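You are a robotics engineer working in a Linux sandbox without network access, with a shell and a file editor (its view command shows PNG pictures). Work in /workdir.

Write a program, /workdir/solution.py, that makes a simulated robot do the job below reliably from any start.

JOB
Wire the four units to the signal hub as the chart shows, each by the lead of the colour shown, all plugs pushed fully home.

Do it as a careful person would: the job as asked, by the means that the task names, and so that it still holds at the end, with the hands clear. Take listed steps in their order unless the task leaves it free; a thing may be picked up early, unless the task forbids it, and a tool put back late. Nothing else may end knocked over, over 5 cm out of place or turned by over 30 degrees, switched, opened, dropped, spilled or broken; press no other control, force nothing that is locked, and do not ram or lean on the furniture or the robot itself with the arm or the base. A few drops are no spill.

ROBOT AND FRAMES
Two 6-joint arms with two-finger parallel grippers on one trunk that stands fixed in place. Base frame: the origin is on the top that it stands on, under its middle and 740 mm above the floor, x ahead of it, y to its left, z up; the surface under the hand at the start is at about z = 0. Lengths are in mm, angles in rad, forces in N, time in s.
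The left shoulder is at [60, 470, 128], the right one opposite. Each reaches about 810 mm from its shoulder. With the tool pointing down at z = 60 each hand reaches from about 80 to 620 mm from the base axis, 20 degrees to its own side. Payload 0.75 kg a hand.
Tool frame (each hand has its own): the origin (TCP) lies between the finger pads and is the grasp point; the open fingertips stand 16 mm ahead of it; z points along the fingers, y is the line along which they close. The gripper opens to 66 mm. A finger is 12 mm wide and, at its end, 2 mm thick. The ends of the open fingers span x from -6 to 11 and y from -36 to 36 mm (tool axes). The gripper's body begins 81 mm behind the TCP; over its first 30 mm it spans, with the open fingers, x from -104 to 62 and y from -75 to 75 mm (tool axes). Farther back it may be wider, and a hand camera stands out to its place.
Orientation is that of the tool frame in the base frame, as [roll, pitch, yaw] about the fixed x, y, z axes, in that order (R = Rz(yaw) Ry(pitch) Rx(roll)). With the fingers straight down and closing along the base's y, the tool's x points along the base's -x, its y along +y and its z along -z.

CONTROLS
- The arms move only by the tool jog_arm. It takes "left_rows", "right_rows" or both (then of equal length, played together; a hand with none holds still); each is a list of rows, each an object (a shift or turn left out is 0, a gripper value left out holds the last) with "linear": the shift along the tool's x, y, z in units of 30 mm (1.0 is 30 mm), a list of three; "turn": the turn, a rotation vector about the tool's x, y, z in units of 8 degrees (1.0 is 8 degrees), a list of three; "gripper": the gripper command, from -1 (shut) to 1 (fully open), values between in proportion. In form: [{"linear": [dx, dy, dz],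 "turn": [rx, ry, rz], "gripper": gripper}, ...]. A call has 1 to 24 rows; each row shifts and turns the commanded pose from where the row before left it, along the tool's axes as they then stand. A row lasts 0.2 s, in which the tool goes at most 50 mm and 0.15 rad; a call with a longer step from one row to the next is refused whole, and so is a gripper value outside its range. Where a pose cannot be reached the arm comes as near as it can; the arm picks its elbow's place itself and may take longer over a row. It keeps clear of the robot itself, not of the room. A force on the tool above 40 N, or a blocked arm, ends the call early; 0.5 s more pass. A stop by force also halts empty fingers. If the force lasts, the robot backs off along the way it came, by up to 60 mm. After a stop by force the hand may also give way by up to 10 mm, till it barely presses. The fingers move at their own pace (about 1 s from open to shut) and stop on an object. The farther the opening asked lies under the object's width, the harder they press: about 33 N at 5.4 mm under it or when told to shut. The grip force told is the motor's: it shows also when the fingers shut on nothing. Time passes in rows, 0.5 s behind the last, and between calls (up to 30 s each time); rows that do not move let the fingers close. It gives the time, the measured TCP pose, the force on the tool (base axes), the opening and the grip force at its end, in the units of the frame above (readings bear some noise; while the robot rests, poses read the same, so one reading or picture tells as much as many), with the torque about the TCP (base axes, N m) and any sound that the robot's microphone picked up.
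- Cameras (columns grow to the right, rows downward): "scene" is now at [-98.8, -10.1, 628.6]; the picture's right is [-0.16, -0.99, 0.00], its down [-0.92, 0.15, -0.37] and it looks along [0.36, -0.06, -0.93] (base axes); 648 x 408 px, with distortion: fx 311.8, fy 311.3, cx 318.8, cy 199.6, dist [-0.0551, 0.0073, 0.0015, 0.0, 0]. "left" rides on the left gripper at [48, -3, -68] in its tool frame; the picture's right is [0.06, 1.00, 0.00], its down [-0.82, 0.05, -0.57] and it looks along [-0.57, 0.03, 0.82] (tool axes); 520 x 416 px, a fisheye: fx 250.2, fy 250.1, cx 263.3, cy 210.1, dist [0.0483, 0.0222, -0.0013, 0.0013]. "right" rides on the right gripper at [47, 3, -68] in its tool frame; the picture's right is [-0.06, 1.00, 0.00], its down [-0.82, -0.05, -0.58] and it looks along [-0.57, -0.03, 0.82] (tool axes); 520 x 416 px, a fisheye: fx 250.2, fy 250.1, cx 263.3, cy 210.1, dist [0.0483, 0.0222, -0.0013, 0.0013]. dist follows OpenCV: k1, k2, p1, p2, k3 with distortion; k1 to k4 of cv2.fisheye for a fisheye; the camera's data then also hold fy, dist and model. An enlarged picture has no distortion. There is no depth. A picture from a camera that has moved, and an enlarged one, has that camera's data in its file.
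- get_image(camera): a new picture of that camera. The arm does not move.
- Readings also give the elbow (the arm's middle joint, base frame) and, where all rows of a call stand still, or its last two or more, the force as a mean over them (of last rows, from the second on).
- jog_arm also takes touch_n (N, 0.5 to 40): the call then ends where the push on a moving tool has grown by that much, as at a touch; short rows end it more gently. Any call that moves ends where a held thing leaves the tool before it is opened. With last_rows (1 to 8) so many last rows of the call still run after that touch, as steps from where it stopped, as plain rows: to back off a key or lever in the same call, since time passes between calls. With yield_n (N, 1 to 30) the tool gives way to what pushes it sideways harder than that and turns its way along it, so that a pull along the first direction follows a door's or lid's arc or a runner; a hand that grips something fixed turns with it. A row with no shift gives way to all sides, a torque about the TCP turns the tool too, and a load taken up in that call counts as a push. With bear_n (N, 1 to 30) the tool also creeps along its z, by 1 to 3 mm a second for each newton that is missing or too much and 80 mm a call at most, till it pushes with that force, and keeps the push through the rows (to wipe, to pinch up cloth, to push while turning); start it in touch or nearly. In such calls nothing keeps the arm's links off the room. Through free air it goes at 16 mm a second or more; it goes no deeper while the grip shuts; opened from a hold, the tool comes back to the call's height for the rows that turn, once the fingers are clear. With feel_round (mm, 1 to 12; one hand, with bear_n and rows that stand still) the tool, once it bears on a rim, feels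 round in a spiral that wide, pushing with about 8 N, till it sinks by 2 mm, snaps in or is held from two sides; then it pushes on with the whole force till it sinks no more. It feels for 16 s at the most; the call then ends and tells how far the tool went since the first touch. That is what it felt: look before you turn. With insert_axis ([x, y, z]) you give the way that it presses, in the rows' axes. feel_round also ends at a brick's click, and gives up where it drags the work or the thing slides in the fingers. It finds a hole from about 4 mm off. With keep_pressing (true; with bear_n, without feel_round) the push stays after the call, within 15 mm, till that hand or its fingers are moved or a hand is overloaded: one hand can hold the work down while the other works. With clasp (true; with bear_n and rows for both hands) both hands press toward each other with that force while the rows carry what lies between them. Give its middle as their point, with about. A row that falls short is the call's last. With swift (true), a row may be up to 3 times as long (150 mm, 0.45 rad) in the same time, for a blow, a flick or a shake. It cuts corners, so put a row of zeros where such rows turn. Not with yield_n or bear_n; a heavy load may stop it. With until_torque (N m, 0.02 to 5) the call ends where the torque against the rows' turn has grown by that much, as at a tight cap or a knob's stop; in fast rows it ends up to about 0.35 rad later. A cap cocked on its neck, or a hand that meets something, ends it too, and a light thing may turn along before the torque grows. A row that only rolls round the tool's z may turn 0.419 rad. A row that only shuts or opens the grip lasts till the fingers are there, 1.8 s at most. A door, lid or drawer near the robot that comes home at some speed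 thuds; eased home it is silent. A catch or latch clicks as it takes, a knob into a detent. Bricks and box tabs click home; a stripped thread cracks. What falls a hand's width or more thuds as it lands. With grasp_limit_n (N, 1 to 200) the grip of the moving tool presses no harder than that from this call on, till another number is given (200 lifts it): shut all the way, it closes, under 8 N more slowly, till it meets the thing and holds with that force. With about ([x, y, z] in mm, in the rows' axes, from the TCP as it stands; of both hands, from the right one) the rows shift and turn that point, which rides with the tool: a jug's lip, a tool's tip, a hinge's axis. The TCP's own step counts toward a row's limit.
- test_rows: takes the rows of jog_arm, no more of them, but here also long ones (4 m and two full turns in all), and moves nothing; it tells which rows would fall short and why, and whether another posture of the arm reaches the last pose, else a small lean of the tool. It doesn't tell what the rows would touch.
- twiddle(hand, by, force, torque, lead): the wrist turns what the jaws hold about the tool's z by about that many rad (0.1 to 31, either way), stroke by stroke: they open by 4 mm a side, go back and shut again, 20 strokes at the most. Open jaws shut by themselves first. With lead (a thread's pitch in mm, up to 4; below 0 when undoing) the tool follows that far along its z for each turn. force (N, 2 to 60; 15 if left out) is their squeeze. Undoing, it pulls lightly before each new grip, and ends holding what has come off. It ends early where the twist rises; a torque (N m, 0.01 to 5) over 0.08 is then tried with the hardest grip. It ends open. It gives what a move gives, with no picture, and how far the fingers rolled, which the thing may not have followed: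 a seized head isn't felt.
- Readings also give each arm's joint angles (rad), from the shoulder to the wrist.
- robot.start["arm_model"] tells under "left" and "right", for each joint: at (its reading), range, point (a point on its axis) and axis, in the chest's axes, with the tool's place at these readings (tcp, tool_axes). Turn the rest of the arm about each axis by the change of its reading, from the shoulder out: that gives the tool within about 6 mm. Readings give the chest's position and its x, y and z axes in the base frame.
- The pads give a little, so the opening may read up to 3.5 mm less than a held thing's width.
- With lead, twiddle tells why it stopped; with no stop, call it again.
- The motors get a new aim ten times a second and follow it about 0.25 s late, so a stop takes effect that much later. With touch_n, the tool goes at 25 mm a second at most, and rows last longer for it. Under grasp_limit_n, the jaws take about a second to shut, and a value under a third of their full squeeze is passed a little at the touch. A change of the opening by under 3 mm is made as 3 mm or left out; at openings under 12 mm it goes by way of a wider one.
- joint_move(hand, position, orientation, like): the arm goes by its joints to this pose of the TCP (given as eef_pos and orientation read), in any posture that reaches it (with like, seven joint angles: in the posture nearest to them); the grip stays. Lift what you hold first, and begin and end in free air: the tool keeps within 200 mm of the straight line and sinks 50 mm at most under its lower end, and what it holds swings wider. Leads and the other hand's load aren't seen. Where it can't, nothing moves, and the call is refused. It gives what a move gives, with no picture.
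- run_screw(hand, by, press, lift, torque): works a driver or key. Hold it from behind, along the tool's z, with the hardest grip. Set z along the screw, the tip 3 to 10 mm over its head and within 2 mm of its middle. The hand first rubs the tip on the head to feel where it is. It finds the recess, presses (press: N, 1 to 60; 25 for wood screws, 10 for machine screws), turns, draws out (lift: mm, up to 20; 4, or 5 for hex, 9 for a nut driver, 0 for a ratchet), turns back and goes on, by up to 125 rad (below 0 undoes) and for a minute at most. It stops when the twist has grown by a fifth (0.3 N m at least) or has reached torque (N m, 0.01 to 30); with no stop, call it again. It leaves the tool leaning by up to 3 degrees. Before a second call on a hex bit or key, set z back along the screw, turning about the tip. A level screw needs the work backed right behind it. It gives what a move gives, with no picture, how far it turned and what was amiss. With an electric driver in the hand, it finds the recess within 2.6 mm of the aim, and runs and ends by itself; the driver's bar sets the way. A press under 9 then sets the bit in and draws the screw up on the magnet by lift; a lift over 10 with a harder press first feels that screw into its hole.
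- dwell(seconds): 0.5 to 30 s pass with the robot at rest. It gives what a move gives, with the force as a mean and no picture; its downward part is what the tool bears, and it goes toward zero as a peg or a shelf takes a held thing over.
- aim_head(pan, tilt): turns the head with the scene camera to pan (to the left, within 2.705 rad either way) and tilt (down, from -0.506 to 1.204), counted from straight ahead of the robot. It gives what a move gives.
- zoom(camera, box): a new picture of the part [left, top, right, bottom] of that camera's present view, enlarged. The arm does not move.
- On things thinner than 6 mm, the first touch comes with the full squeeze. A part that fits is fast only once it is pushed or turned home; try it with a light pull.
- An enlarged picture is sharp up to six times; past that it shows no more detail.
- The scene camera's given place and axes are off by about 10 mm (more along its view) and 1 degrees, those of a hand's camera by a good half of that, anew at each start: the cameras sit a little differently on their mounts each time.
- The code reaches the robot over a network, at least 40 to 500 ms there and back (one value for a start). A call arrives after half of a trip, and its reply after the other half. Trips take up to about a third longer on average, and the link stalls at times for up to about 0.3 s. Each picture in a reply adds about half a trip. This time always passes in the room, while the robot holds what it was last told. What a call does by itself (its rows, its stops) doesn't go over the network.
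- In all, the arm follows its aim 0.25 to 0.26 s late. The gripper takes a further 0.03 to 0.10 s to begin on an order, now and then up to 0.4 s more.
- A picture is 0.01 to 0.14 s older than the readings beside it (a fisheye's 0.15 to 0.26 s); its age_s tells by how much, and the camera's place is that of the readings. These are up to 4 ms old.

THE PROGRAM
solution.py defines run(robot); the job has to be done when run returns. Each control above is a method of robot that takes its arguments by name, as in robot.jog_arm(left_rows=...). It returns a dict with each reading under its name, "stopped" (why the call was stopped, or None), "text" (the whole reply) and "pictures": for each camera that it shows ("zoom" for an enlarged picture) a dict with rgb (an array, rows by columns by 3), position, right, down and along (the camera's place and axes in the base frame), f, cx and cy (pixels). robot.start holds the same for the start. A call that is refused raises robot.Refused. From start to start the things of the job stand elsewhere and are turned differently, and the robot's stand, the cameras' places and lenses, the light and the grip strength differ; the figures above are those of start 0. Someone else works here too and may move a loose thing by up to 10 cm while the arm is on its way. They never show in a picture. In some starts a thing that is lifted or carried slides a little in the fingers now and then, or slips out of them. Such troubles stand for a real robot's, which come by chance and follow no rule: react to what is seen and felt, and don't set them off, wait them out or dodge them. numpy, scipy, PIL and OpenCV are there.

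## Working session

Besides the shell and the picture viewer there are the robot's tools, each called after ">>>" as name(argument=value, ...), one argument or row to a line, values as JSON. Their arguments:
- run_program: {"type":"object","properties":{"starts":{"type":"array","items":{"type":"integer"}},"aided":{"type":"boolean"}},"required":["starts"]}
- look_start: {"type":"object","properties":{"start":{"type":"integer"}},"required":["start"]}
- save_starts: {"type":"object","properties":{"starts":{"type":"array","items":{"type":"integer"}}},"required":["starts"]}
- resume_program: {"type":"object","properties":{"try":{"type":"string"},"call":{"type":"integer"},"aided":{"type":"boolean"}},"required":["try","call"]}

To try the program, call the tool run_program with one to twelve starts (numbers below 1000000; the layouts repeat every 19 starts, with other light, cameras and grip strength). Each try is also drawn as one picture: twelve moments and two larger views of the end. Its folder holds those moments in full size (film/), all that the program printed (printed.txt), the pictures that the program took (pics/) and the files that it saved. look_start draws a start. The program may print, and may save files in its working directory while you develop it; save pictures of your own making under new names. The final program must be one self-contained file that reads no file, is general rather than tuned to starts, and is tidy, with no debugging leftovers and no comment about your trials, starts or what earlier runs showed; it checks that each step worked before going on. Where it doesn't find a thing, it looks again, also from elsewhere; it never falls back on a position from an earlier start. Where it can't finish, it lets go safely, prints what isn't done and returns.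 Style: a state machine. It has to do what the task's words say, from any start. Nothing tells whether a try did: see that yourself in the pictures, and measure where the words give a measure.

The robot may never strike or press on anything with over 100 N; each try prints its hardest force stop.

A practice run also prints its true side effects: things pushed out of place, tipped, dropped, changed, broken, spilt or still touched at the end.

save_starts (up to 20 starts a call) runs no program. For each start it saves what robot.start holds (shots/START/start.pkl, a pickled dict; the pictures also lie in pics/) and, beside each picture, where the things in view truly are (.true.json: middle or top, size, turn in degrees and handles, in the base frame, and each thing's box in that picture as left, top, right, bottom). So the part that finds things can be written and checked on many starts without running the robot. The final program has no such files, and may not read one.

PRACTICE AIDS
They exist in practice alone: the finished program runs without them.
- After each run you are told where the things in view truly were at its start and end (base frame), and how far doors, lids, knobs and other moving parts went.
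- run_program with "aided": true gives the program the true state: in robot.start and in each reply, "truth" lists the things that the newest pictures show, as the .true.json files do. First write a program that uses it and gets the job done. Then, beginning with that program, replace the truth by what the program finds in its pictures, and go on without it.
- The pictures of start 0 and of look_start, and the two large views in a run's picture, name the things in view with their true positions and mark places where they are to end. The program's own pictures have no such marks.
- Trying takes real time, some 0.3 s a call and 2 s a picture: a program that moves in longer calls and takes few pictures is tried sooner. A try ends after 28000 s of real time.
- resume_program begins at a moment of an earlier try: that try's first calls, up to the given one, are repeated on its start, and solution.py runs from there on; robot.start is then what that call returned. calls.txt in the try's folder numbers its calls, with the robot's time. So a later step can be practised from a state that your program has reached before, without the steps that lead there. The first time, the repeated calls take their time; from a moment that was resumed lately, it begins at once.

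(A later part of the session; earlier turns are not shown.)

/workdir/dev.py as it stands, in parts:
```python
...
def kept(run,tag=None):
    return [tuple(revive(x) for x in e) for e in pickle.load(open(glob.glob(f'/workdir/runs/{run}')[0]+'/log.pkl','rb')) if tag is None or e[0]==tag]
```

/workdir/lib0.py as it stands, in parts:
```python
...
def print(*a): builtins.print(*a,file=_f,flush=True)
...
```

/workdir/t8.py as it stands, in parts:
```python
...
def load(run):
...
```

```bash
cd /workdir && cat src/i_steps.py; cat devhead.py
```

```text
    def check_sockets(self, strip):
        """The plugs that are in sockets, by socket; those that have come loose are struck off."""
        depths = {socket: strip.depth_in(self.rig.sockets[socket], self.rig.inward, self.wanted[socket])
                  for socket in self.entered if socket in self.home or self.pressed[socket] <= MOST_PRESSES}
        log("ROUND", self.rounds, "home", sorted(self.home), depths)  # dev
        self.entered = {socket for socket, depth in depths.items() if depth is not None}
        self.home = {socket for socket in self.home & self.entered if depths[socket] > PIN_LENGTH - 7}
        inward = self.rig.inward
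        return {socket: Plug(self.wanted[socket], self.rig.sockets[socket] + (depths[socket] - TIP_AHEAD) * inward, inward)
                for socket in self.entered}

    def plan_on(self, table, seated, open_sockets, spare=0):
        """A planner for the free plugs on a map, with some spare finds of each colour."""
        known = [plug.centre for plug in seated.values()]
        plugs = [plug for colour, sockets in open_sockets.items() if sockets
                 for plug in table.plugs(colour, known)[:len(sockets) + spare]]
        plugs = [next((other for other in self.turned[::-1] if other.overlaps(plug)), plug) for plug in plugs]
        return Planner(self.arms, self.rig, table, plugs, seated, self.misses)

    def choose(self):
        """Look at the table and decide what to do next."""
        self.rounds += 1
        self.task = None
        checkpoint(self)  # dev
        table, strip = self.map_table()
        keep("map", table.rgb)  # dev
        seated = self.check_sockets(strip)
        if len(self.home) == len(self.wanted) or self.rounds > MOST_ROUNDS:
            return None
        open_sockets = {colour: [socket for socket in sorted(self.wanted, reverse=True)
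                                 if self.wanted[socket] == colour and socket not in self.entered] for colour in HUES}
        self.planner = self.plan_on(table, seated, open_sockets)
        for socket in self.entered - self.home:
            self.task = Task(self.planner.taker(socket), seated[socket], socket=socket)
            self.pressed[socket] += 1
            return self.press if self.pressed[socket] <= MOST_PRESSES else self.unplug
        colours = self.planner.lead_order(open_sockets)
        if all(plug.colour != colours[0] for plug in self.planner.plugs):
            second_look = self.plan_on(self.search_table(), seated, open_sockets)
            self.planner.plugs += [plug for plug in second_look.plugs if plug.colour == colours[0]]
        self.task = self.next_task(colours, open_sockets)
        if self.task is None:
            self.planner = self.plan_on(self.search_table(), seated, open_sockets, spare=2)
            self.task = self.next_task(colours, open_sockets)
        if self.task is None:
            print("No plug that is left can be taken.")
            return None
        log("TASK", self.task.arm.hand, self.task.plug, self.task.grasp, self.task.socket, self.task.spot)  # dev
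        return self.pick

    def next_task(self, colours, open_sockets):
        """Take a plug by its handle; if that is buried or was missed twice, draw it out by its cable first."""
        for colour in colours:
            socket = open_sockets[colour][0]
            task = self.planner.by_handle(colour, socket, 4.0) if self.fumbles[colour] < 2 else None
            task = task or self.planner.by_cable(colour, socket) or self.planner.by_handle(colour, socket, np.inf)
            if task is not None:
                return task
        return None

    def see_lying(self, guess):
        """Where a plug that is not held really is, and whether a cable lies across its pin."""
        view = self.task.arm.look(guess.surface(-40.0, TIP_AHEAD, 18.0))
        keep("lying", view, guess)  # dev
        plug = fit_plug(view, guess)
        if plug is None:
            raise Setback(f"the {guess.colour} plug does not show where it was seen")
        if not boot_behind(view, plug):
            self.turned.append(Plug(plug.colour, guess.centre, direction(yaw_of(-plug.axis))))
            raise Setback(f"the {guess.colour} plug points the other way")
        log("lying", plug.centre, np.degrees(yaw_of(plug.axis)), np.degrees(plug.axis[2]), "moved", plug.centre - guess.centre)  # dev
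        return plug, pin_covered(view, plug)

    def check_grip(self):
        width = self.task.arm.width
        if not (1.5 < width < 6.5 if self.task.by_cable else 11.5 < width < 14.7):
            self.task.held = None if width < 1.5 else self.task.held
            raise Setback(f"the fingers are {width} mm apart and do not hold what they should")

    def see_held(self, also=np.zeros((0, 3))):
        """Measure anew how the plug lies in the fingers; gives the picture."""
        arm, task = self.task.arm, self.task
        view = arm.look(np.vstack([task.held.carried(arm.pose).surface(-28.0, TIP_AHEAD + 4, 13.0), also]))
        keep("held", view, task.held.carried(arm.pose))  # dev
        self.check_grip()
        plug = fit_plug(view, task.held.carried(arm.pose), held=True)
        if plug is not None:
            held = plug.carried(arm.pose.inverse())
            log("held", held.centre, held.tip, np.degrees(np.arcsin(held.axis[2])))  # dev
            if np.linalg.norm(np.cross(held.centre - HOLD, held.axis)) > 11.0 or abs(held.axis[1]) > 0.2:
                raise Setback("another plug has come along between the fingers")
            if not boot_behind(view, plug):
                raise Setback("the plug is held the wrong way round")
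            task.held, task.measured = held, True
        return view

    def hover(self, pose):
        """Come down from above to a pose in free air."""
        arm = self.task.arm
        arm.move(arm.within_reach(pose.shifted(100 * UP)), arm.within_reach(pose))

    def pick(self):
        """Take hold of a plug or its cable, draw it out from under other cables, and lift it."""
        task = self.task
        arm, grasp, plug = task.arm, task.grasp, task.plug
        arm.grip(grasp.opening)
        self.hover(grasp.pose(plug).shifted(45 * UP - 12 * plug.axis))
        covered = task.by_cable or self.planner.cable_ahead(plug)
        if not task.by_cable:
            plug, _ = self.see_lying(plug)
            arm.settle(grasp.pose(plug).shifted(20 * UP), 2.0, tries=4)
            plug, crossed = self.see_lying(plug)
            covered = covered or crossed
        pose = grasp.pose(plug)
        arm.settle(pose.shifted(10 * UP), 1.5, tries=5)
        arm.settle(pose, [2.0, 2.0, 1.0], tries=4)
        arm.grip(0.0)
        log("grip", arm.width, covered)  # dev
        self.check_grip()
        task.held = grasp.held(plug.colour)
        self.turned.clear()
        if task.by_cable:
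            self.fumbles[plug.colour] = 0
        if covered:
            back = self.planner.room_behind(task, pose, 60.0)
            pose = arm.within_reach(pose.shifted(8 * UP - back * task.plug.axis))
            arm.move(pose, step=12.0)
        arm.move(arm.within_reach(pose.shifted(60 * UP)), step=20.0)
        return self.lay_down if task.socket is None else self.insert

    def carry(self, pose):
        """Take what is held out to the open strip between the pole and the rig, then to a pose."""
        arm = self.task.arm
        place = self.rig.local(arm.pose.p)[0]
        shift = np.clip(place, 140.0 - self.rig.p[0], -110.0) - place
        detour = [arm.within_reach(arm.pose.shifted(shift * self.rig.inward))] if abs(shift) > 10 else []
        arm.move(*detour, arm.within_reach(pose), step=20.0)
        self.check_grip()

    def lay_down(self):
        """Put the plug on its spot."""
        task = self.task

        def over_spot(height):
            lying = above_table(pose_putting(task.held, task.spot.tip, task.spot.axis), 2 * HANDLE_RADIUS)
            return task.arm.within_reach(lying.shifted(height * UP))

        self.carry(over_spot(60.0))
        if not task.by_cable:
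            self.see_held()
        task.arm.settle(over_spot(15.0), 3.0, tries=3)
        task.arm.settle(over_spot(0.5), [4.0, 4.0, 1.5], tries=3)
        return self.withdraw

    def insert(self):
        """Bring the pin into its socket by sight, then push the plug home."""
        arm, task, inward = self.task.arm, self.task, self.rig.inward
        socket = self.rig.sockets[task.socket]

        def at(depth, height=0.0):
            return pose_putting(task.held, socket + depth * inward + height * UP, inward)

        def look(also=np.zeros((0, 3))):
            view = self.see_held(also)
            if task.measured and pin_covered(view, task.held.carried(arm.pose)):
                raise Setback("a cable rides on the pin")
            return view

        look()
        self.carry(at(-65.0, 40.0))
        look()
        if not task.measured:
            raise Setback("the held plug cannot be made out")
        if arm.joints_for(at(PIN_LENGTH + 8.0)) is None or self.planner.clearance(at(PIN_LENGTH - 4.0), 15.0) < 2.0:
            raise Setback("the plug lies badly in the fingers")
        arm.move(at(-34.0, 25.0), step=15.0)
        for _ in range(4):
            arm.settle(at(-24.0, 5.0), 3.0, tries=2)
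            stroke = Stroke(arm, at, inward)
            for gap in (16.0, 8.0):
                stroke.advance(-gap, 3.0)
                view = look(ring(socket, inward, 9.0))
                keep("socket", view, socket, inward, task.held.carried(arm.pose))  # dev
                found = fit_socket(view, socket, inward, task.held.carried(arm.pose))
                log("socket moved", found is not None and (found - socket) @ self.rig.R)  # dev
                socket = socket if found is None else found - AIM_BELOW * UP
            if stroke.enter():
                self.see_held()
                plug = task.held.carried(arm.pose)
                mouth = plug.centre + plug.axis * ((socket - plug.centre) @ inward / (plug.axis @ inward))
                log("BIAS", arm.hand, task.plug.colour, task.socket, (mouth - socket) @ self.rig.R, np.degrees(plug.axis @ self.rig.R), stroke.depth)  # dev
                if np.linalg.norm(mouth - socket) < 3.0 and stroke.depth > 5.0:
                    socket = mouth
                    self.entered.add(task.socket)
                    self.pressed[task.socket] = 0
                    return self.seat(stroke)
            stroke.back_off()
        raise Setback("the pin does not find the socket")

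    def seat(self, stroke):
        if stroke.push_home():
            self.home.add(self.task.socket)
            self.misses.clear()
            self.fumbles.clear()
        return self.withdraw

    def take_seated(self, grasp):
        """Shut the fingers on a plug that is part way in; gives the tool's pose for each depth of the pin."""
        arm, inward = self.task.arm, self.rig.inward
        arm.grip(grasp.opening)
        self.hover(grasp.pose(self.task.plug).shifted(35 * UP - 10 * inward))
        plug, _ = self.see_lying(self.task.plug)
        arm.settle(grasp.pose(plug).shifted(15 * UP - 2 * inward), 1.5, tries=4)
        arm.settle(grasp.pose(plug), 1.2, tries=5)
        arm.grip(0.0)
        log("boot", arm.width)  # dev
        pose, start = arm.pose, (plug.tip - self.rig.sockets[self.task.socket]) @ inward
        return lambda depth: pose.shifted((depth - start) * inward)

    def press(self):
        """Push a plug that is part way in home, from behind its handle."""
        at = self.take_seated(Grasp(ahead=-25.5))
        return self.seat(Stroke(self.task.arm, at, self.rig.inward))

    def unplug(self):
        """Pull out a plug that will not go home and lay it down, to start afresh."""
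        task = self.task
        task.grasp = Grasp(ahead=-4.0)
        at = self.take_seated(task.grasp)
        self.check_grip()
        stroke = Stroke(task.arm, lambda out: at(-out), -self.rig.inward)
        stroke.drive(5.0)
        if stroke.depth < 0.0:
            raise Setback("the plug does not come out")
        self.entered.discard(task.socket)
        task.held = task.grasp.held(task.plug.colour)
        return self.put_away

    def put_away(self):
        """Back away from the rig with the held plug and find a spot for it."""
        task, arm = self.task, self.task.arm
        back = min(-70.0 - self.rig.local(task.held.carried(arm.pose).tip)[0], 0.0) * self.rig.inward
        rise = max(70.0 - arm.pose.p[2], 0.0) * UP
        arm.move(arm.within_reach(arm.pose.shifted(back + 0.2 * rise)),
                 arm.within_reach(arm.pose.shifted(back + rise)), step=15.0)
        task.spot = self.planner.free_spot(task, arm)
        return self.set_down if task.spot is None else self.lay_down

    def set_down(self):
        """Lower what is held to the table where it is."""
        arm = self.task.arm
        if self.rig.local(arm.pose.p)[0] < -60.0:
            for height in (35.0, 18.0):
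                arm.settle(arm.within_reach(arm.pose.shifted((height - arm.pose.point(HOLD)[2]) * UP)), 4.0, tries=3)
        return self.withdraw

    def clear(self, arm):
        """Let go, rise, and leave the head's view."""
        arm.grip(max(26.0, arm.width))
        if arm.pose.p[2] < 150.0:
            above = arm.within_reach(arm.pose.shifted(50 * UP - 8 * self.rig.inward))
            place = self.rig.local(above.p)[0]
            shift = np.clip(place, 140.0 - self.rig.p[0], -90.0) - place
            arm.move(above, arm.within_reach(above.shifted(shift * self.rig.inward + 70 * UP)), step=20.0)
        self.park(arm)

    def withdraw(self):
        self.task.held = None
        self.clear(self.task.arm)
        return self.choose

    def recover(self):
        """After a setback: put down what is held, clear the hand, and look afresh."""
        task = self.task
        if task is None:
            for arm in self.arms:
                self.clear(arm)
            return self.survey if self.planner is None else self.choose
        task.setbacks += 1
        if task.setbacks == 1:
            self.misses.append(task)
            self.fumbles[task.plug.colour] = 1 if task.by_cable else self.fumbles[task.plug.colour] + 1
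        if task.held is None or task.arm.width < 1.5 or task.socket in self.entered or task.setbacks > 2:
            return self.withdraw
        return self.put_away if task.setbacks == 1 and task.spot is None else self.set_down

    def finish(self):
        """Leave both hands empty and clear, and tell how the job stands."""
        if self.task is not None and self.task.held is not None and self.task.socket not in self.entered:
            with contextlib.suppress(Setback, self.robot.Refused):
                self.set_down()
        for arm in self.arms:
            with contextlib.suppress(Setback, self.robot.Refused):
                self.clear(arm)
        missing = [f"the {colour} lead's {'hub' if socket < 4 else 'unit'} end" for socket, colour in self.wanted.items()
                   if socket not in self.home]
        print("All plugs are home." if self.home and not missing else f"Not done: {', '.join(missing) or 'any plug'}.")


def run(robot):
    job = Job(robot)
    state, setbacks = job.survey, 0
    state = resume(job) or state  # dev
    while state is not None and setbacks < MOST_SETBACKS:
        try:
            log("STATE", state.__name__)  # dev
            state = state()
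        except (Setback, robot.Refused) as setback:
            print(f"Setback: {setback}.")
            log("SETBACK", setback)  # dev
            state, setbacks = job.recover, setbacks + 1
    job.finish()
import pickle, builtins, time, traceback
np.set_printoptions(precision=1, suppress=True, linewidth=200)
_out = open('out.txt', 'w'); _kept = []; _calls = [0]
_lines = [0]
def log(*a):
    _lines[0] += 1
    if _lines[0] > 30000: raise _Enough('log budget used up')
    builtins.print(f'[{_calls[0]}]', *[round(float(x), 2) if isinstance(x, (float, np.floating)) else x for x in a], file=_out, flush=True)
def log_reply(arm):
    r = arm.reply
    _kept.append(('jog', _calls[0], arm.hand, arm.aim.copy(), arm.q.copy(), arm.force, r[arm.hand + '_moment'], arm.width))
    extra = [l for l in r['text'].split('\n') if l.strip() and not l.startswith(('left_', 'right_', 'chest', 'head ', 'time')) and 'joints allow' not in l and 'stops so far' not in l]
    if extra or r['stopped']: log('   REPLY', r['stopped'], extra)
def keep(*a): _kept.append((a[0], _calls[0]) + tuple(dict(vars(x), _cls=type(x).__name__) if isinstance(x, (Pose, Plug)) else x for x in a[1:]))
_t0 = time.time()
class _Enough(BaseException): pass
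class _Counted:
    def __init__(s, robot):
        s._r = robot; s.start = robot.start; s.Refused = robot.Refused
        if RESUME is not None: s.start = dict(robot.start, pictures={h: dict(rgb=np.zeros((4, 4, 3)), position=[0, 0, 0], right=[1, 0, 0], down=[0, 1, 0], along=[0, 0, 1], f=1, cx=0, cy=0) for h in SIDE})
    def __getattr__(s, n):
        f = getattr(s._r, n)
        def g(**k):
            _calls[0] += 1
            if _calls[0] > 2200 or time.time() - _t0 > 1500: raise _Enough('call budget used up')
            return f(**k)
        return g

RESUME = None
def checkpoint(job):
    _kept.append(('state', _calls[0], dict(rig=job.rig.figures, wanted=job.wanted, entered=set(job.entered), home=set(job.home), pressed=dict(job.pressed), rounds=job.rounds - 1,
        head={k: v for k, v in vars(job.head).items() if k != 'rgb'}, fix=vars(job.head_fix), arms=[dict(offsets=a.offsets, mount=vars(a.mount), aim=a.aim, lens={k: v for k, v in vars(a.lens).items() if k != 'rgb'}) for a in job.arms])))
def _make(cls, d):
    o = object.__new__(cls); o.__dict__.update(d); return o
def resume(job):
    if RESUME is None: return None
    _calls[0], d = RESUME
    job.rig = Rig(*d['rig']); job.wanted, job.entered, job.home, job.pressed, job.rounds = d['wanted'], d['entered'], d['home'], Counter(d['pressed']), d['rounds']
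    job.head = _make(View, d['head']); job.head_fix = _make(Pose, d['fix'])
    for a, e in zip(job.arms, d['arms']): a.offsets, a.mount, a.aim, a.lens = e['offsets'], _make(Pose, e['mount']), e['aim'], _make(View, e['lens'])
    return job.choose
```

```bash
cd /workdir && ls -d runs/*027* 2>/dev/null || ls; cat dev.py; cat raw.py maps.py show.py
```

```text
runs/027_start22
runs/027_start24
runs/027_start29
runs/027_start30
runs/027_start31
runs/027_start33
runs/027_start35
runs/027_start36
runs/027_start37
import pickle,sys,glob,json,time
def log(*a): pass
def keep(*a): pass
exec(''.join(open(f).read() for f in sorted(glob.glob('/workdir/src/[a-w]_*.py'))))
np.set_printoptions(precision=1,suppress=True,linewidth=170)
def loadview(path):
    d=json.load(open(path[:-4]+'.json')); d['rgb']=cv2.imread(path)[...,::-1].copy(); return View(d)

def revive(x):
    if isinstance(x,dict) and '_cls' in x:
        o=object.__new__(globals()[x['_cls']]); o.__dict__.update(x); return o
    return x
def kept(run,tag=None):
    return [tuple(revive(x) for x in e) for e in pickle.load(open(glob.glob(f'/workdir/runs/{run}')[0]+'/log.pkl','rb')) if tag is None or e[0]==tag]
# python3 raw.py run tag calls... -> raw kept pictures
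exec(open('/workdir/dev.py').read())
calls=[int(a) for a in sys.argv[3:]]; ims=[]
for e in kept(sys.argv[1]):
    if e[0] in sys.argv[2].split(',') and e[1] in calls:
        im=cv2.resize(np.clip(e[2].rgb*1.5,0,255).astype(np.uint8),(320,320),interpolation=cv2.INTER_AREA); cv2.putText(im,f'{e[0]} {e[1]}',(5,18),0,0.6,(255,0,255),1); ims.append(im)
while len(ims)>4 and len(ims)%4: ims.append(0*ims[0])
cv2.imwrite('/workdir/tmp/m.png',np.vstack([np.hstack(ims[i:i+4]) for i in range(0,len(ims),4)])[...,::-1])
# python3 maps.py run [rounds...] -> montage of table maps
exec(open('/workdir/dev.py').read())
ms=kept(sys.argv[1],'map'); sel=[int(a) for a in sys.argv[2:]] or range(1,len(ms)+1); ims=[]
for k in sel:
    m=ms[k-1 if k>0 else k]; im=np.ascontiguousarray(np.clip(m[2][::-1,::-1][40:540,110:930]*1.3,0,255).astype(np.uint8)); cv2.putText(im,f'{k} [{m[1]}]',(5,490),0,1.2,(255,0,255),2); ims.append(im)
cols=1 if len(ims)==1 else 2 if len(ims)<=4 else 3 if len(ims)<=12 else 4
while len(ims)%cols: ims.append(0*ims[0])
M=np.vstack([np.hstack(ims[i:i+cols]) for i in range(0,len(ims),cols)]); s=min(1,1300/M.shape[1])
cv2.imwrite('/workdir/tmp/m.png',cv2.resize(M,None,fx=s,fy=s,interpolation=cv2.INTER_AREA)[...,::-1])
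# python3 show.py run tag[,tag] [calls...]  -> tmp/m.png with guess (green) and fit (magenta)
exec(open('/workdir/dev.py').read())
run,tags=sys.argv[1],sys.argv[2].split(','); calls=[int(a) for a in sys.argv[3:]]
log=lambda *a: print('   ',*[round(float(x),2) if isinstance(x,(float,np.floating)) else x for x in a])
ims=[]
def draw(im,v,pts,c): cv2.polylines(im,[(Outline(v,pts).corners*16).astype(int)],True,c,1,cv2.LINE_AA,4)
for e in kept(run):
    if e[0] not in tags or (calls and e[1] not in calls): continue
    v=e[2]; im=np.ascontiguousarray(np.clip(v.rgb*1.5,0,255).astype(np.uint8))
    if isinstance(e[3],Plug):
        draw(im,v,e[3].surface(),(0,255,0)); p=fit_plug(v,e[3],e[0]=='held')
        if p: draw(im,v,p.surface(),(255,0,255)); draw(im,v,p.surface(16,TIP_AHEAD,PIN_RADIUS),(255,0,255))
    else:
        draw(im,v,ring(e[3],e[4],SOCKET_RADIUS),(0,255,0)); r=fit_socket(v,e[3],e[4],e[5])
        if r is not None: draw(im,v,ring(r,e[4],SOCKET_RADIUS),(255,0,255))
        if e[5]: draw(im,v,e[5].surface(16,TIP_AHEAD,PIN_RADIUS),(0,255,255))
    cv2.putText(im,f'{e[0]} {e[1]}',(5,18),0,0.6,(255,255,0),1); ims.append(im)
ims=ims[-8:]; cols=min(len(ims),4 if len(ims)>6 else 3)
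while len(ims)%cols: ims.append(0*ims[0])
M=np.vstack([np.hstack(ims[i:i+cols]) for i in range(0,len(ims),cols)]); s=min(1,1300/M.shape[1],800/M.shape[0])
cv2.imwrite('/workdir/tmp/m.png',cv2.resize(M,None,fx=s,fy=s,interpolation=cv2.INTER_AREA)[...,::-1])
```

```bash
cd /workdir && grep -n "" runs/027_start35/out.txt | grep -E "^\S+\[(46[0-9]|47[0-9]|48[0-2])\]" | cut -c1-260 | head -50; python3 - <<'E'
exec(open('/workdir/dev.py').read())
np.set_printoptions(precision=3,suppress=True)
for e in kept('027_start35','jog')[-8:]: print(e[1:5], e[7])
import pickle
s=pickle.load(open('shots/0/start.pkl','rb'))
print(np.array(s['arm_model']['left']['range']))
print(np.array(s['arm_model']['left']['axis']))
print(np.array(s['arm_model']['left']['point']))
print(np.array(s['arm_model']['left']['at']))
E
```

```text
503:[461] fit red 80 79 28 20 28 15
504:[461] fit red 80 79 28 20 28 15
505:[461] fit red 80 79 28 20 28 15
506:[461] held [-1.3  0.5 12.1] [-44.3   1.   28.6] 20.93
507:[461] BIAS left red 3 [ 0.  -0.4  0.2] [57.3  0.6  0.6] 8.91
508:[462] step 2.0 F2.0 11.8 [ 0.7 -0.5] [-4.9  6.4 -0.6]
509:[463] step 2.0 F2.0 12.4 [ 0.5 -0.5] [-8.  15.4 -1.3]
510:[464] step 2.0 F5.0 13.9 [ 0.6 -0.2] [-11.3  15.6  -0.7]
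511:[465] step 2.0 F8.0 20.1 [ 1.  -0.1] [-9.1  6.6 -0.2]
512:[466] step 2.0 F8.0 20.9 [0.5 0. ] [-15.9  16.8   0.5]
513:[467] step 2.0 F11.0 21.6 [0.3 0. ] [-15.7   9.9   0.1]
514:[468] step 2.0 F14.0 22.2 [ 0.4 -0.2] [-18.6   8.8   1.6]
515:[469] step 2.0 F17.0 22.4 [ 0.4 -0.2] [-19.    8.2   2. ]
516:[470]    REPLY None ['heard: snap']
517:[470] step 2.0 F20.0 32.0 [ 1.2 -0. ] [-15.5   9.    1.6]
518:[471] STATE withdraw
519:[474] STATE choose
520:[476] ROUND 9 home [0, 2, 3, 5, 6, 7] {0: 32.5, 2: 33.0, 3: 32.5, 5: 32.0, 6: 31.5, 7: 32.0}
521:[476] plugs yellow [(1.4, [157.0, -22.0], 93), (1.4, [111.0, -14.0], 95), (0.75, [164.0, -68.0], -75), (0.74, [118.0, -59.0], -75), (0.43, [160.0, -85.0], -106), (0.4, [155.0, -274.0], 30), (0.37, [166.0, -137.0], 69), (0.36, [116.0, -93.0], 67)]
522:[476]   option yellow [157. -22.] left (0.8333333333333334, 0.0, Grasp(tilt=12.0, roll=0.0, skew=0.0, ahead=0.0)) True 3.35
523:[476]   option yellow [157. -22.] right (0.0, 0.0, Grasp(tilt=22.0, roll=0.0, skew=0.0, ahead=0.0)) False 5.52
524:[476]   option yellow [111.  -14.5] left (1.488997389872869, 0.6556640565395355, Grasp(tilt=22.0, roll=0.0, skew=15.0, ahead=0.0)) True 4.58
525:[476]   option yellow [111.  -14.5] right (1.488997389872869, 0.6556640565395355, Grasp(tilt=22.0, roll=0.0, skew=15.0, ahead=0.0)) False 7.58
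526:[476] TASK left Plug(colour='yellow', centre=array([157. , -22. ,   7.5]), axis=array([-0.1,  1. ,  0. ])) Grasp(tilt=12.0, roll=0.0, skew=0.0, ahead=0.0) 4 None
527:[476] STATE pick
528:[480] fit yellow 143 142 56 55 26 12
529:[480] fit yellow 143 142 56 55 26 12
530:[480] fit yellow 143 142 56 55 26 12
531:[480] lying [154.4 -18.5   6.6] 95.17 -1.11 moved [-2.6  3.5 -0.9]
532:[480] SETBACK the left arm cannot reach [155. -21.  38.]
533:[480] STATE recover
534:[480] STATE withdraw
535:[481] SETBACK the left arm cannot reach [152. -38. 117.]
536:[481] STATE recover
537:[481] STATE withdraw
538:[482] SETBACK the left arm cannot reach [152. -38. 117.]
539:[482] STATE recover
540:[482] STATE withdraw
(505, 'left', array([1.379, 0.809, 0.862, 0.042, 1.659, 3.019]), array([1.378, 0.828, 0.828, 0.035, 1.682, 3.017])) 25.7
(506, 'left', array([1.379, 0.809, 0.862, 0.042, 1.659, 3.019]), array([1.378, 0.828, 0.828, 0.035, 1.682, 3.017])) 25.7
(507, 'left', array([1.379, 0.809, 0.862, 0.042, 1.659, 3.019]), array([1.378, 0.828, 0.828, 0.035, 1.681, 3.017])) 25.7
(508, 'left', array([1.379, 0.809, 0.862, 0.042, 1.659, 3.019]), array([1.378, 0.83 , 0.826, 0.035, 1.683, 3.017])) 25.7
(509, 'left', array([1.379, 0.809, 0.862, 0.042, 1.659, 3.019]), array([1.378, 0.83 , 0.826, 0.035, 1.683, 3.017])) 25.7
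(510, 'left', array([1.379, 0.809, 0.862, 0.042, 1.659, 3.019]), array([1.378, 0.83 , 0.826, 0.036, 1.683, 3.017])) 25.7
(511, 'right', array([ 0.24 , -0.579,  1.92 , -0.065,  1.841,  0.307]), array([ 0.218, -0.586,  1.922, -0.05 ,  1.838,  0.287])) 25.4
(512, 'right', array([ 0.24 , -0.579,  1.92 , -0.065,  1.841,  0.307]), array([ 0.218, -0.586,  1.922, -0.05 ,  1.838,  0.287])) 25.4
[[-3.054  3.054]
 [-1.815  1.222]
 [ 0.     0.   ]
 [ 0.035  3.107]
 [-3.054  3.054]
 [-1.833  2.199]
 [-3.054  3.054]]
[[ 0.     0.    -1.   ]
 [ 0.78   0.626  0.   ]
 [ 0.     0.     0.   ]
 [ 0.78   0.626  0.   ]
 [-0.623  0.777 -0.09 ]
 [ 0.78   0.625 -0.002]
 [ 0.012 -0.011  1.   ]]
[[ 60.  470.  -48. ]
 [ 60.  470.    0. ]
 [ 60.  470.    0. ]
 [138.  372.7 279.3]
 [262.6 217.3 297.4]
 [325.  139.6 306.4]
 [323.7 140.8 201.7]]
[0.895 0.224 0.    1.256 0.002 1.677 0.887]
```

```bash
cd /workdir && python3 raw.py 027_start33 held,lying $(python3 - <<'E'
exec(open('/workdir/dev.py').read())
print(*[e[1] for e in kept('027_start33') if e[0] in ('held','lying') and 235<e[1]<365][:12])
E
)
```

```text
(no output)
```

View /workdir/tmp/m.png

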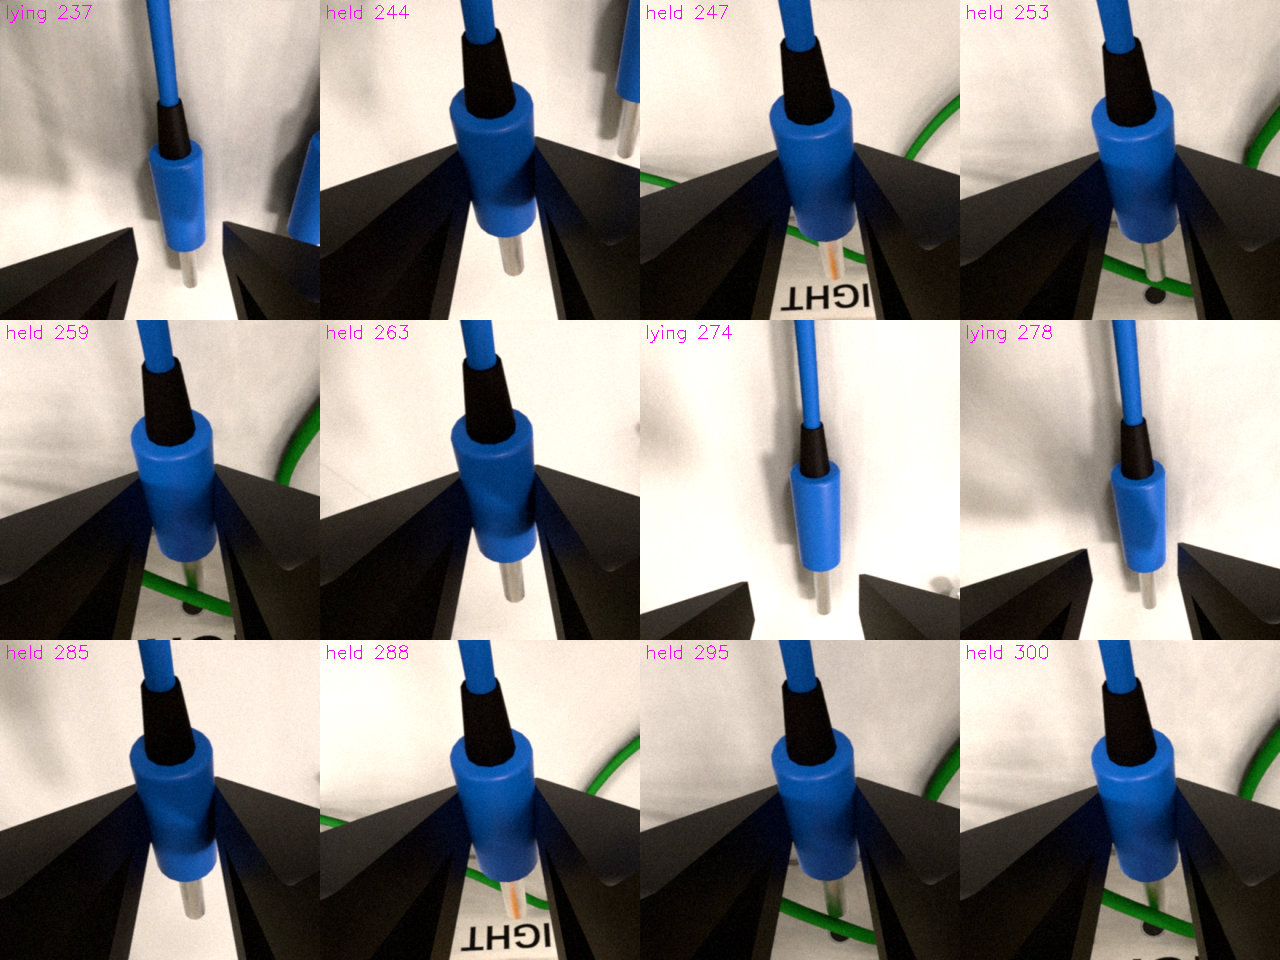

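```bash
cd /workdir && python3 maps.py 027_start33 1 3 12 -1; ls runs/027_start33 runs/027_start33/film
```

```text
runs/027_start33:
calls.txt
film
film.png
log.pkl
out.txt
pics
printed.txt
solution.py

runs/027_start33/film:
00_0s.png
01_63s.png
02_114s.png
03_231s.png
04_446s.png
05_614s.png
06_838s.png
07_1037s.png
08_1416s.png
09_1940s.png
10_2150s.png
11_2487s.png
```

View /workdir/tmp/m.png

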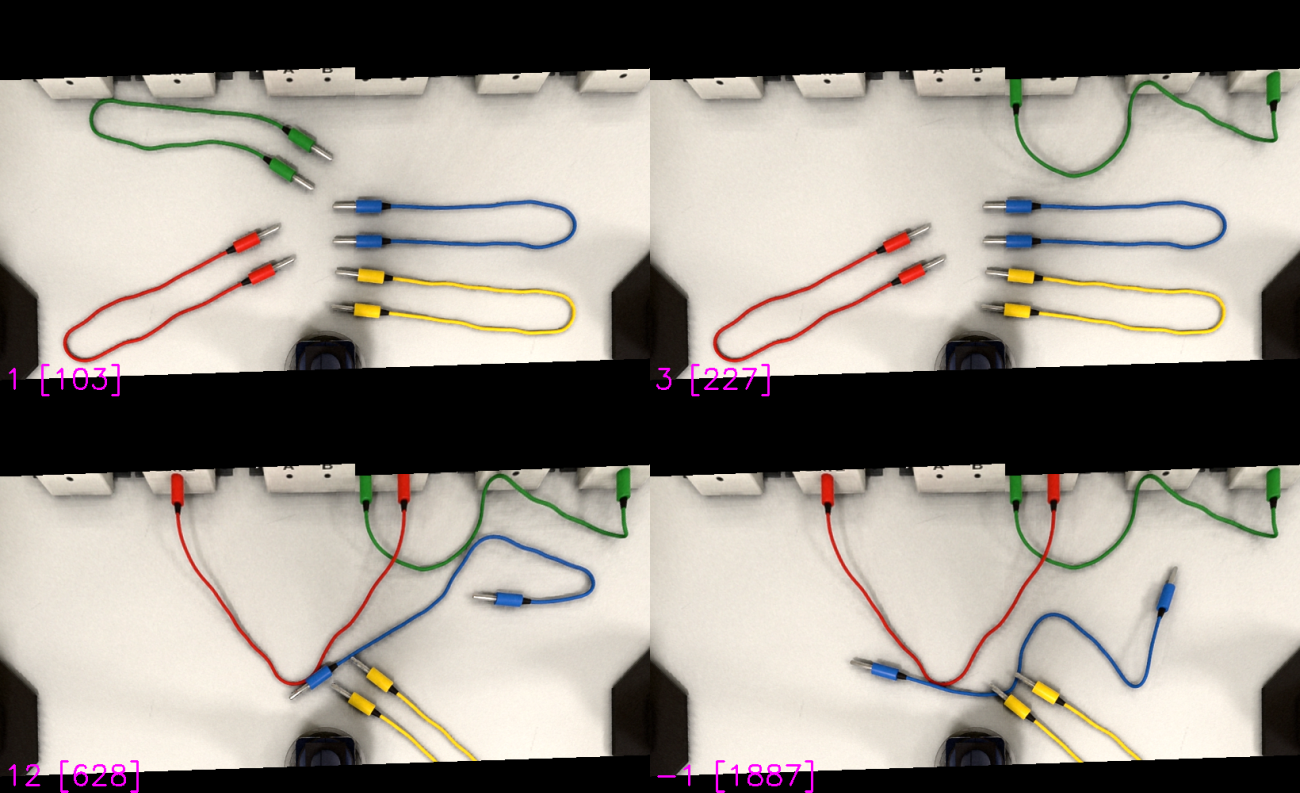

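```bash
cd /workdir && grep -nE "TASK|SETBACK|BIAS|socket moved|REPLY .*(force|block)" runs/027_start31/out.txt | sed -e 's/Plug(colour=//g; s/array//g' | awk -F'[][]' '$2>400' | cut -c1-170 | head -90
```

```text
409:[410] TASK right 'yellow', centre=([ 200.5, -121. ,    7.5]), axis=([-0.1,  1. ,  0. ])) Grasp(tilt=22.0, roll=0.0, skew=-30.0, ahead=0.0) None 'yellow', centre=([222
423:[421] SETBACK the fingers are 22.6 mm apart and do not hold what they should
431:[426] TASK right 'yellow', centre=([ 182. , -145. ,    7.5]), axis=([0.2, 1. , 0. ])) Grasp(tilt=22.0, roll=0.0, skew=0.0, ahead=0.0) None 'yellow', centre=([222.8,  
446:[440]    REPLY stopped in row 12 (right hand): the force on the tool passed its limit at 40 N (the readings are from after the stop); the commanded pose is now the me
447:[440] SETBACK the right arm was held up on its way
457:[447] TASK right 'yellow', centre=([224. , -80.9,   3.3]), axis=([-0.1,  1. ,  0. ])) Grasp(tilt=24.0, roll=0.0, skew=0.0, ahead=-55.0) None 'yellow', centre=([222.8,
474:[471] TASK left 'yellow', centre=([216.5,  18. ,   7.5]), axis=([0.4, 0.9, 0. ])) Grasp(tilt=22.0, roll=0.0, skew=0.0, ahead=0.0) 4 None
505:[498] socket moved [-0.   0.4  0.6]
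516:[505] socket moved [-0.   0.   1.1]
547:[533] BIAS left yellow 4 [-0.  -0.1  0.3] [57.3 -0.5 -0.7] 7.74
572:[555] TASK right 'yellow', centre=([127. ,  36. ,   7.5]), axis=([-0.2,  1. ,  0. ])) Grasp(tilt=22.0, roll=0.0, skew=0.0, ahead=-12.0) 1 None
613:[594] socket moved [ 0.  -0.1  0.3]
631:[608] socket moved [0.  0.5 1.1]
701:[677] socket moved [-0.  -0.4  1.2]
719:[691] socket moved [0.  0.3 0.5]
788:[759] socket moved [-0.  -0.1  1.5]
806:[773] socket moved [0.  0.  0.6]
874:[841] socket moved [-0.  -0.   1.4]
892:[855] socket moved [ 0.  -0.1  0.5]
943:[908] SETBACK the pin does not find the socket
960:[920] TASK left 'yellow', centre=([213.5,  37. ,   7.5]), axis=([0.6, 0.8, 0. ])) Grasp(tilt=22.0, roll=0.0, skew=0.0, ahead=0.0) 1 None
999:[957] socket moved [0.  0.3 0.5]
1017:[971] socket moved [-0.   0.1  1. ]
1047:[998] BIAS left yellow 1 [0.  0.  0.1] [57.2 -1.5 -2.1] 10.61
1068:[1015] TASK left 'red', centre=([150. ,  79. ,   7.5]), axis=([-0.2, -1. ,  0. ])) Grasp(tilt=22.0, roll=0.0, skew=0.0, ahead=0.0) 5 None
1099:[1044] socket moved [-0.   0.6  0.6]
1110:[1051] socket moved [-0.  -0.1  0.7]
1127:[1065] BIAS left red 5 [-0.  -0.   0.4] [57.2  0.1 -2.8] 10.31
1150:[1087] TASK left 'red', centre=([111. ,  95. ,   7.5]), axis=([-0., -1.,  0.])) Grasp(tilt=22.0, roll=0.0, skew=0.0, ahead=0.0) None 'red', centre=([ 176.3, -151.2, 
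1177:[1118] TASK right 'red', centre=([ 176.5, -147. ,    7.5]), axis=([ 0.1, -1. ,  0. ])) Grasp(tilt=22.0, roll=0.0, skew=0.0, ahead=0.0) 3 None
1218:[1154] socket moved [0.  0.2 0.3]
1236:[1168] socket moved [-0.  -0.   0.9]
1311:[1244] SETBACK a cable rides on the pin
1327:[1258] TASK right 'red', centre=([ 191.5, -193. ,    7.5]), axis=([ 0.2, -1. ,  0. ])) Grasp(tilt=22.0, roll=0.0, skew=0.0, ahead=0.0) 3 None
1368:[1294] socket moved [0.  0.4 0.4]
1386:[1308] socket moved [ 0.  -0.3  1.2]
1479:[1400] socket moved [-0.   0.1  0.5]
1497:[1414] socket moved [ 0.  -0.   0.9]
1602:[1518] socket moved [ 0.  -0.1  1.2]
1620:[1532] socket moved [-0.  -0.3  1.1]
1721:[1633] socket moved [-0.   0.5  1.1]
1739:[1647] socket moved [ 0.  -0.2  0.8]
1795:[1705] SETBACK the pin does not find the socket
1809:[1718] TASK left 'red', centre=([ 191.7, -185.7,    3.3]), axis=([ 0.2, -1. ,  0. ])) Grasp(tilt=24.0, roll=0.0, skew=0.0, ahead=-55.0) None 'red', centre=([222.9,  
1823:[1739] TASK right 'red', centre=([228.5,  38.5,   7.5]), axis=([ 0.9, -0.3,  0. ])) Grasp(tilt=22.0, roll=0.0, skew=0.0, ahead=0.0) 3 None
1864:[1780] socket moved [-0.   0.2  0.4]
1882:[1794] socket moved [ 0. -0.  1.]
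1960:[1871] socket moved [0.  0.2 0.8]
1978:[1885] socket moved [-0. -0.  1.]
2057:[1964] socket moved [-0.   0.1  1.2]
```

```bash
cd /workdir && python3 - <<'E'
exec(open('/workdir/dev.py').read())
print([(e[0][0],e[1]) for e in kept('027_start31') if e[0] in ('socket',) and 600<e[1]])
E
python3 maps.py 027_start31 6 7 10 14 16 -1
```

```text
[('s', 608), ('s', 677), ('s', 691), ('s', 759), ('s', 773), ('s', 841), ('s', 855), ('s', 957), ('s', 971), ('s', 1044), ('s', 1051), ('s', 1154), ('s', 1168), ('s', 1294), ('s', 1308), ('s', 1400), ('s', 1414), ('s', 1518), ('s', 1532), ('s', 1633), ('s', 1647), ('s', 1780), ('s', 1794), ('s', 1871), ('s', 1885), ('s', 1964)]
```

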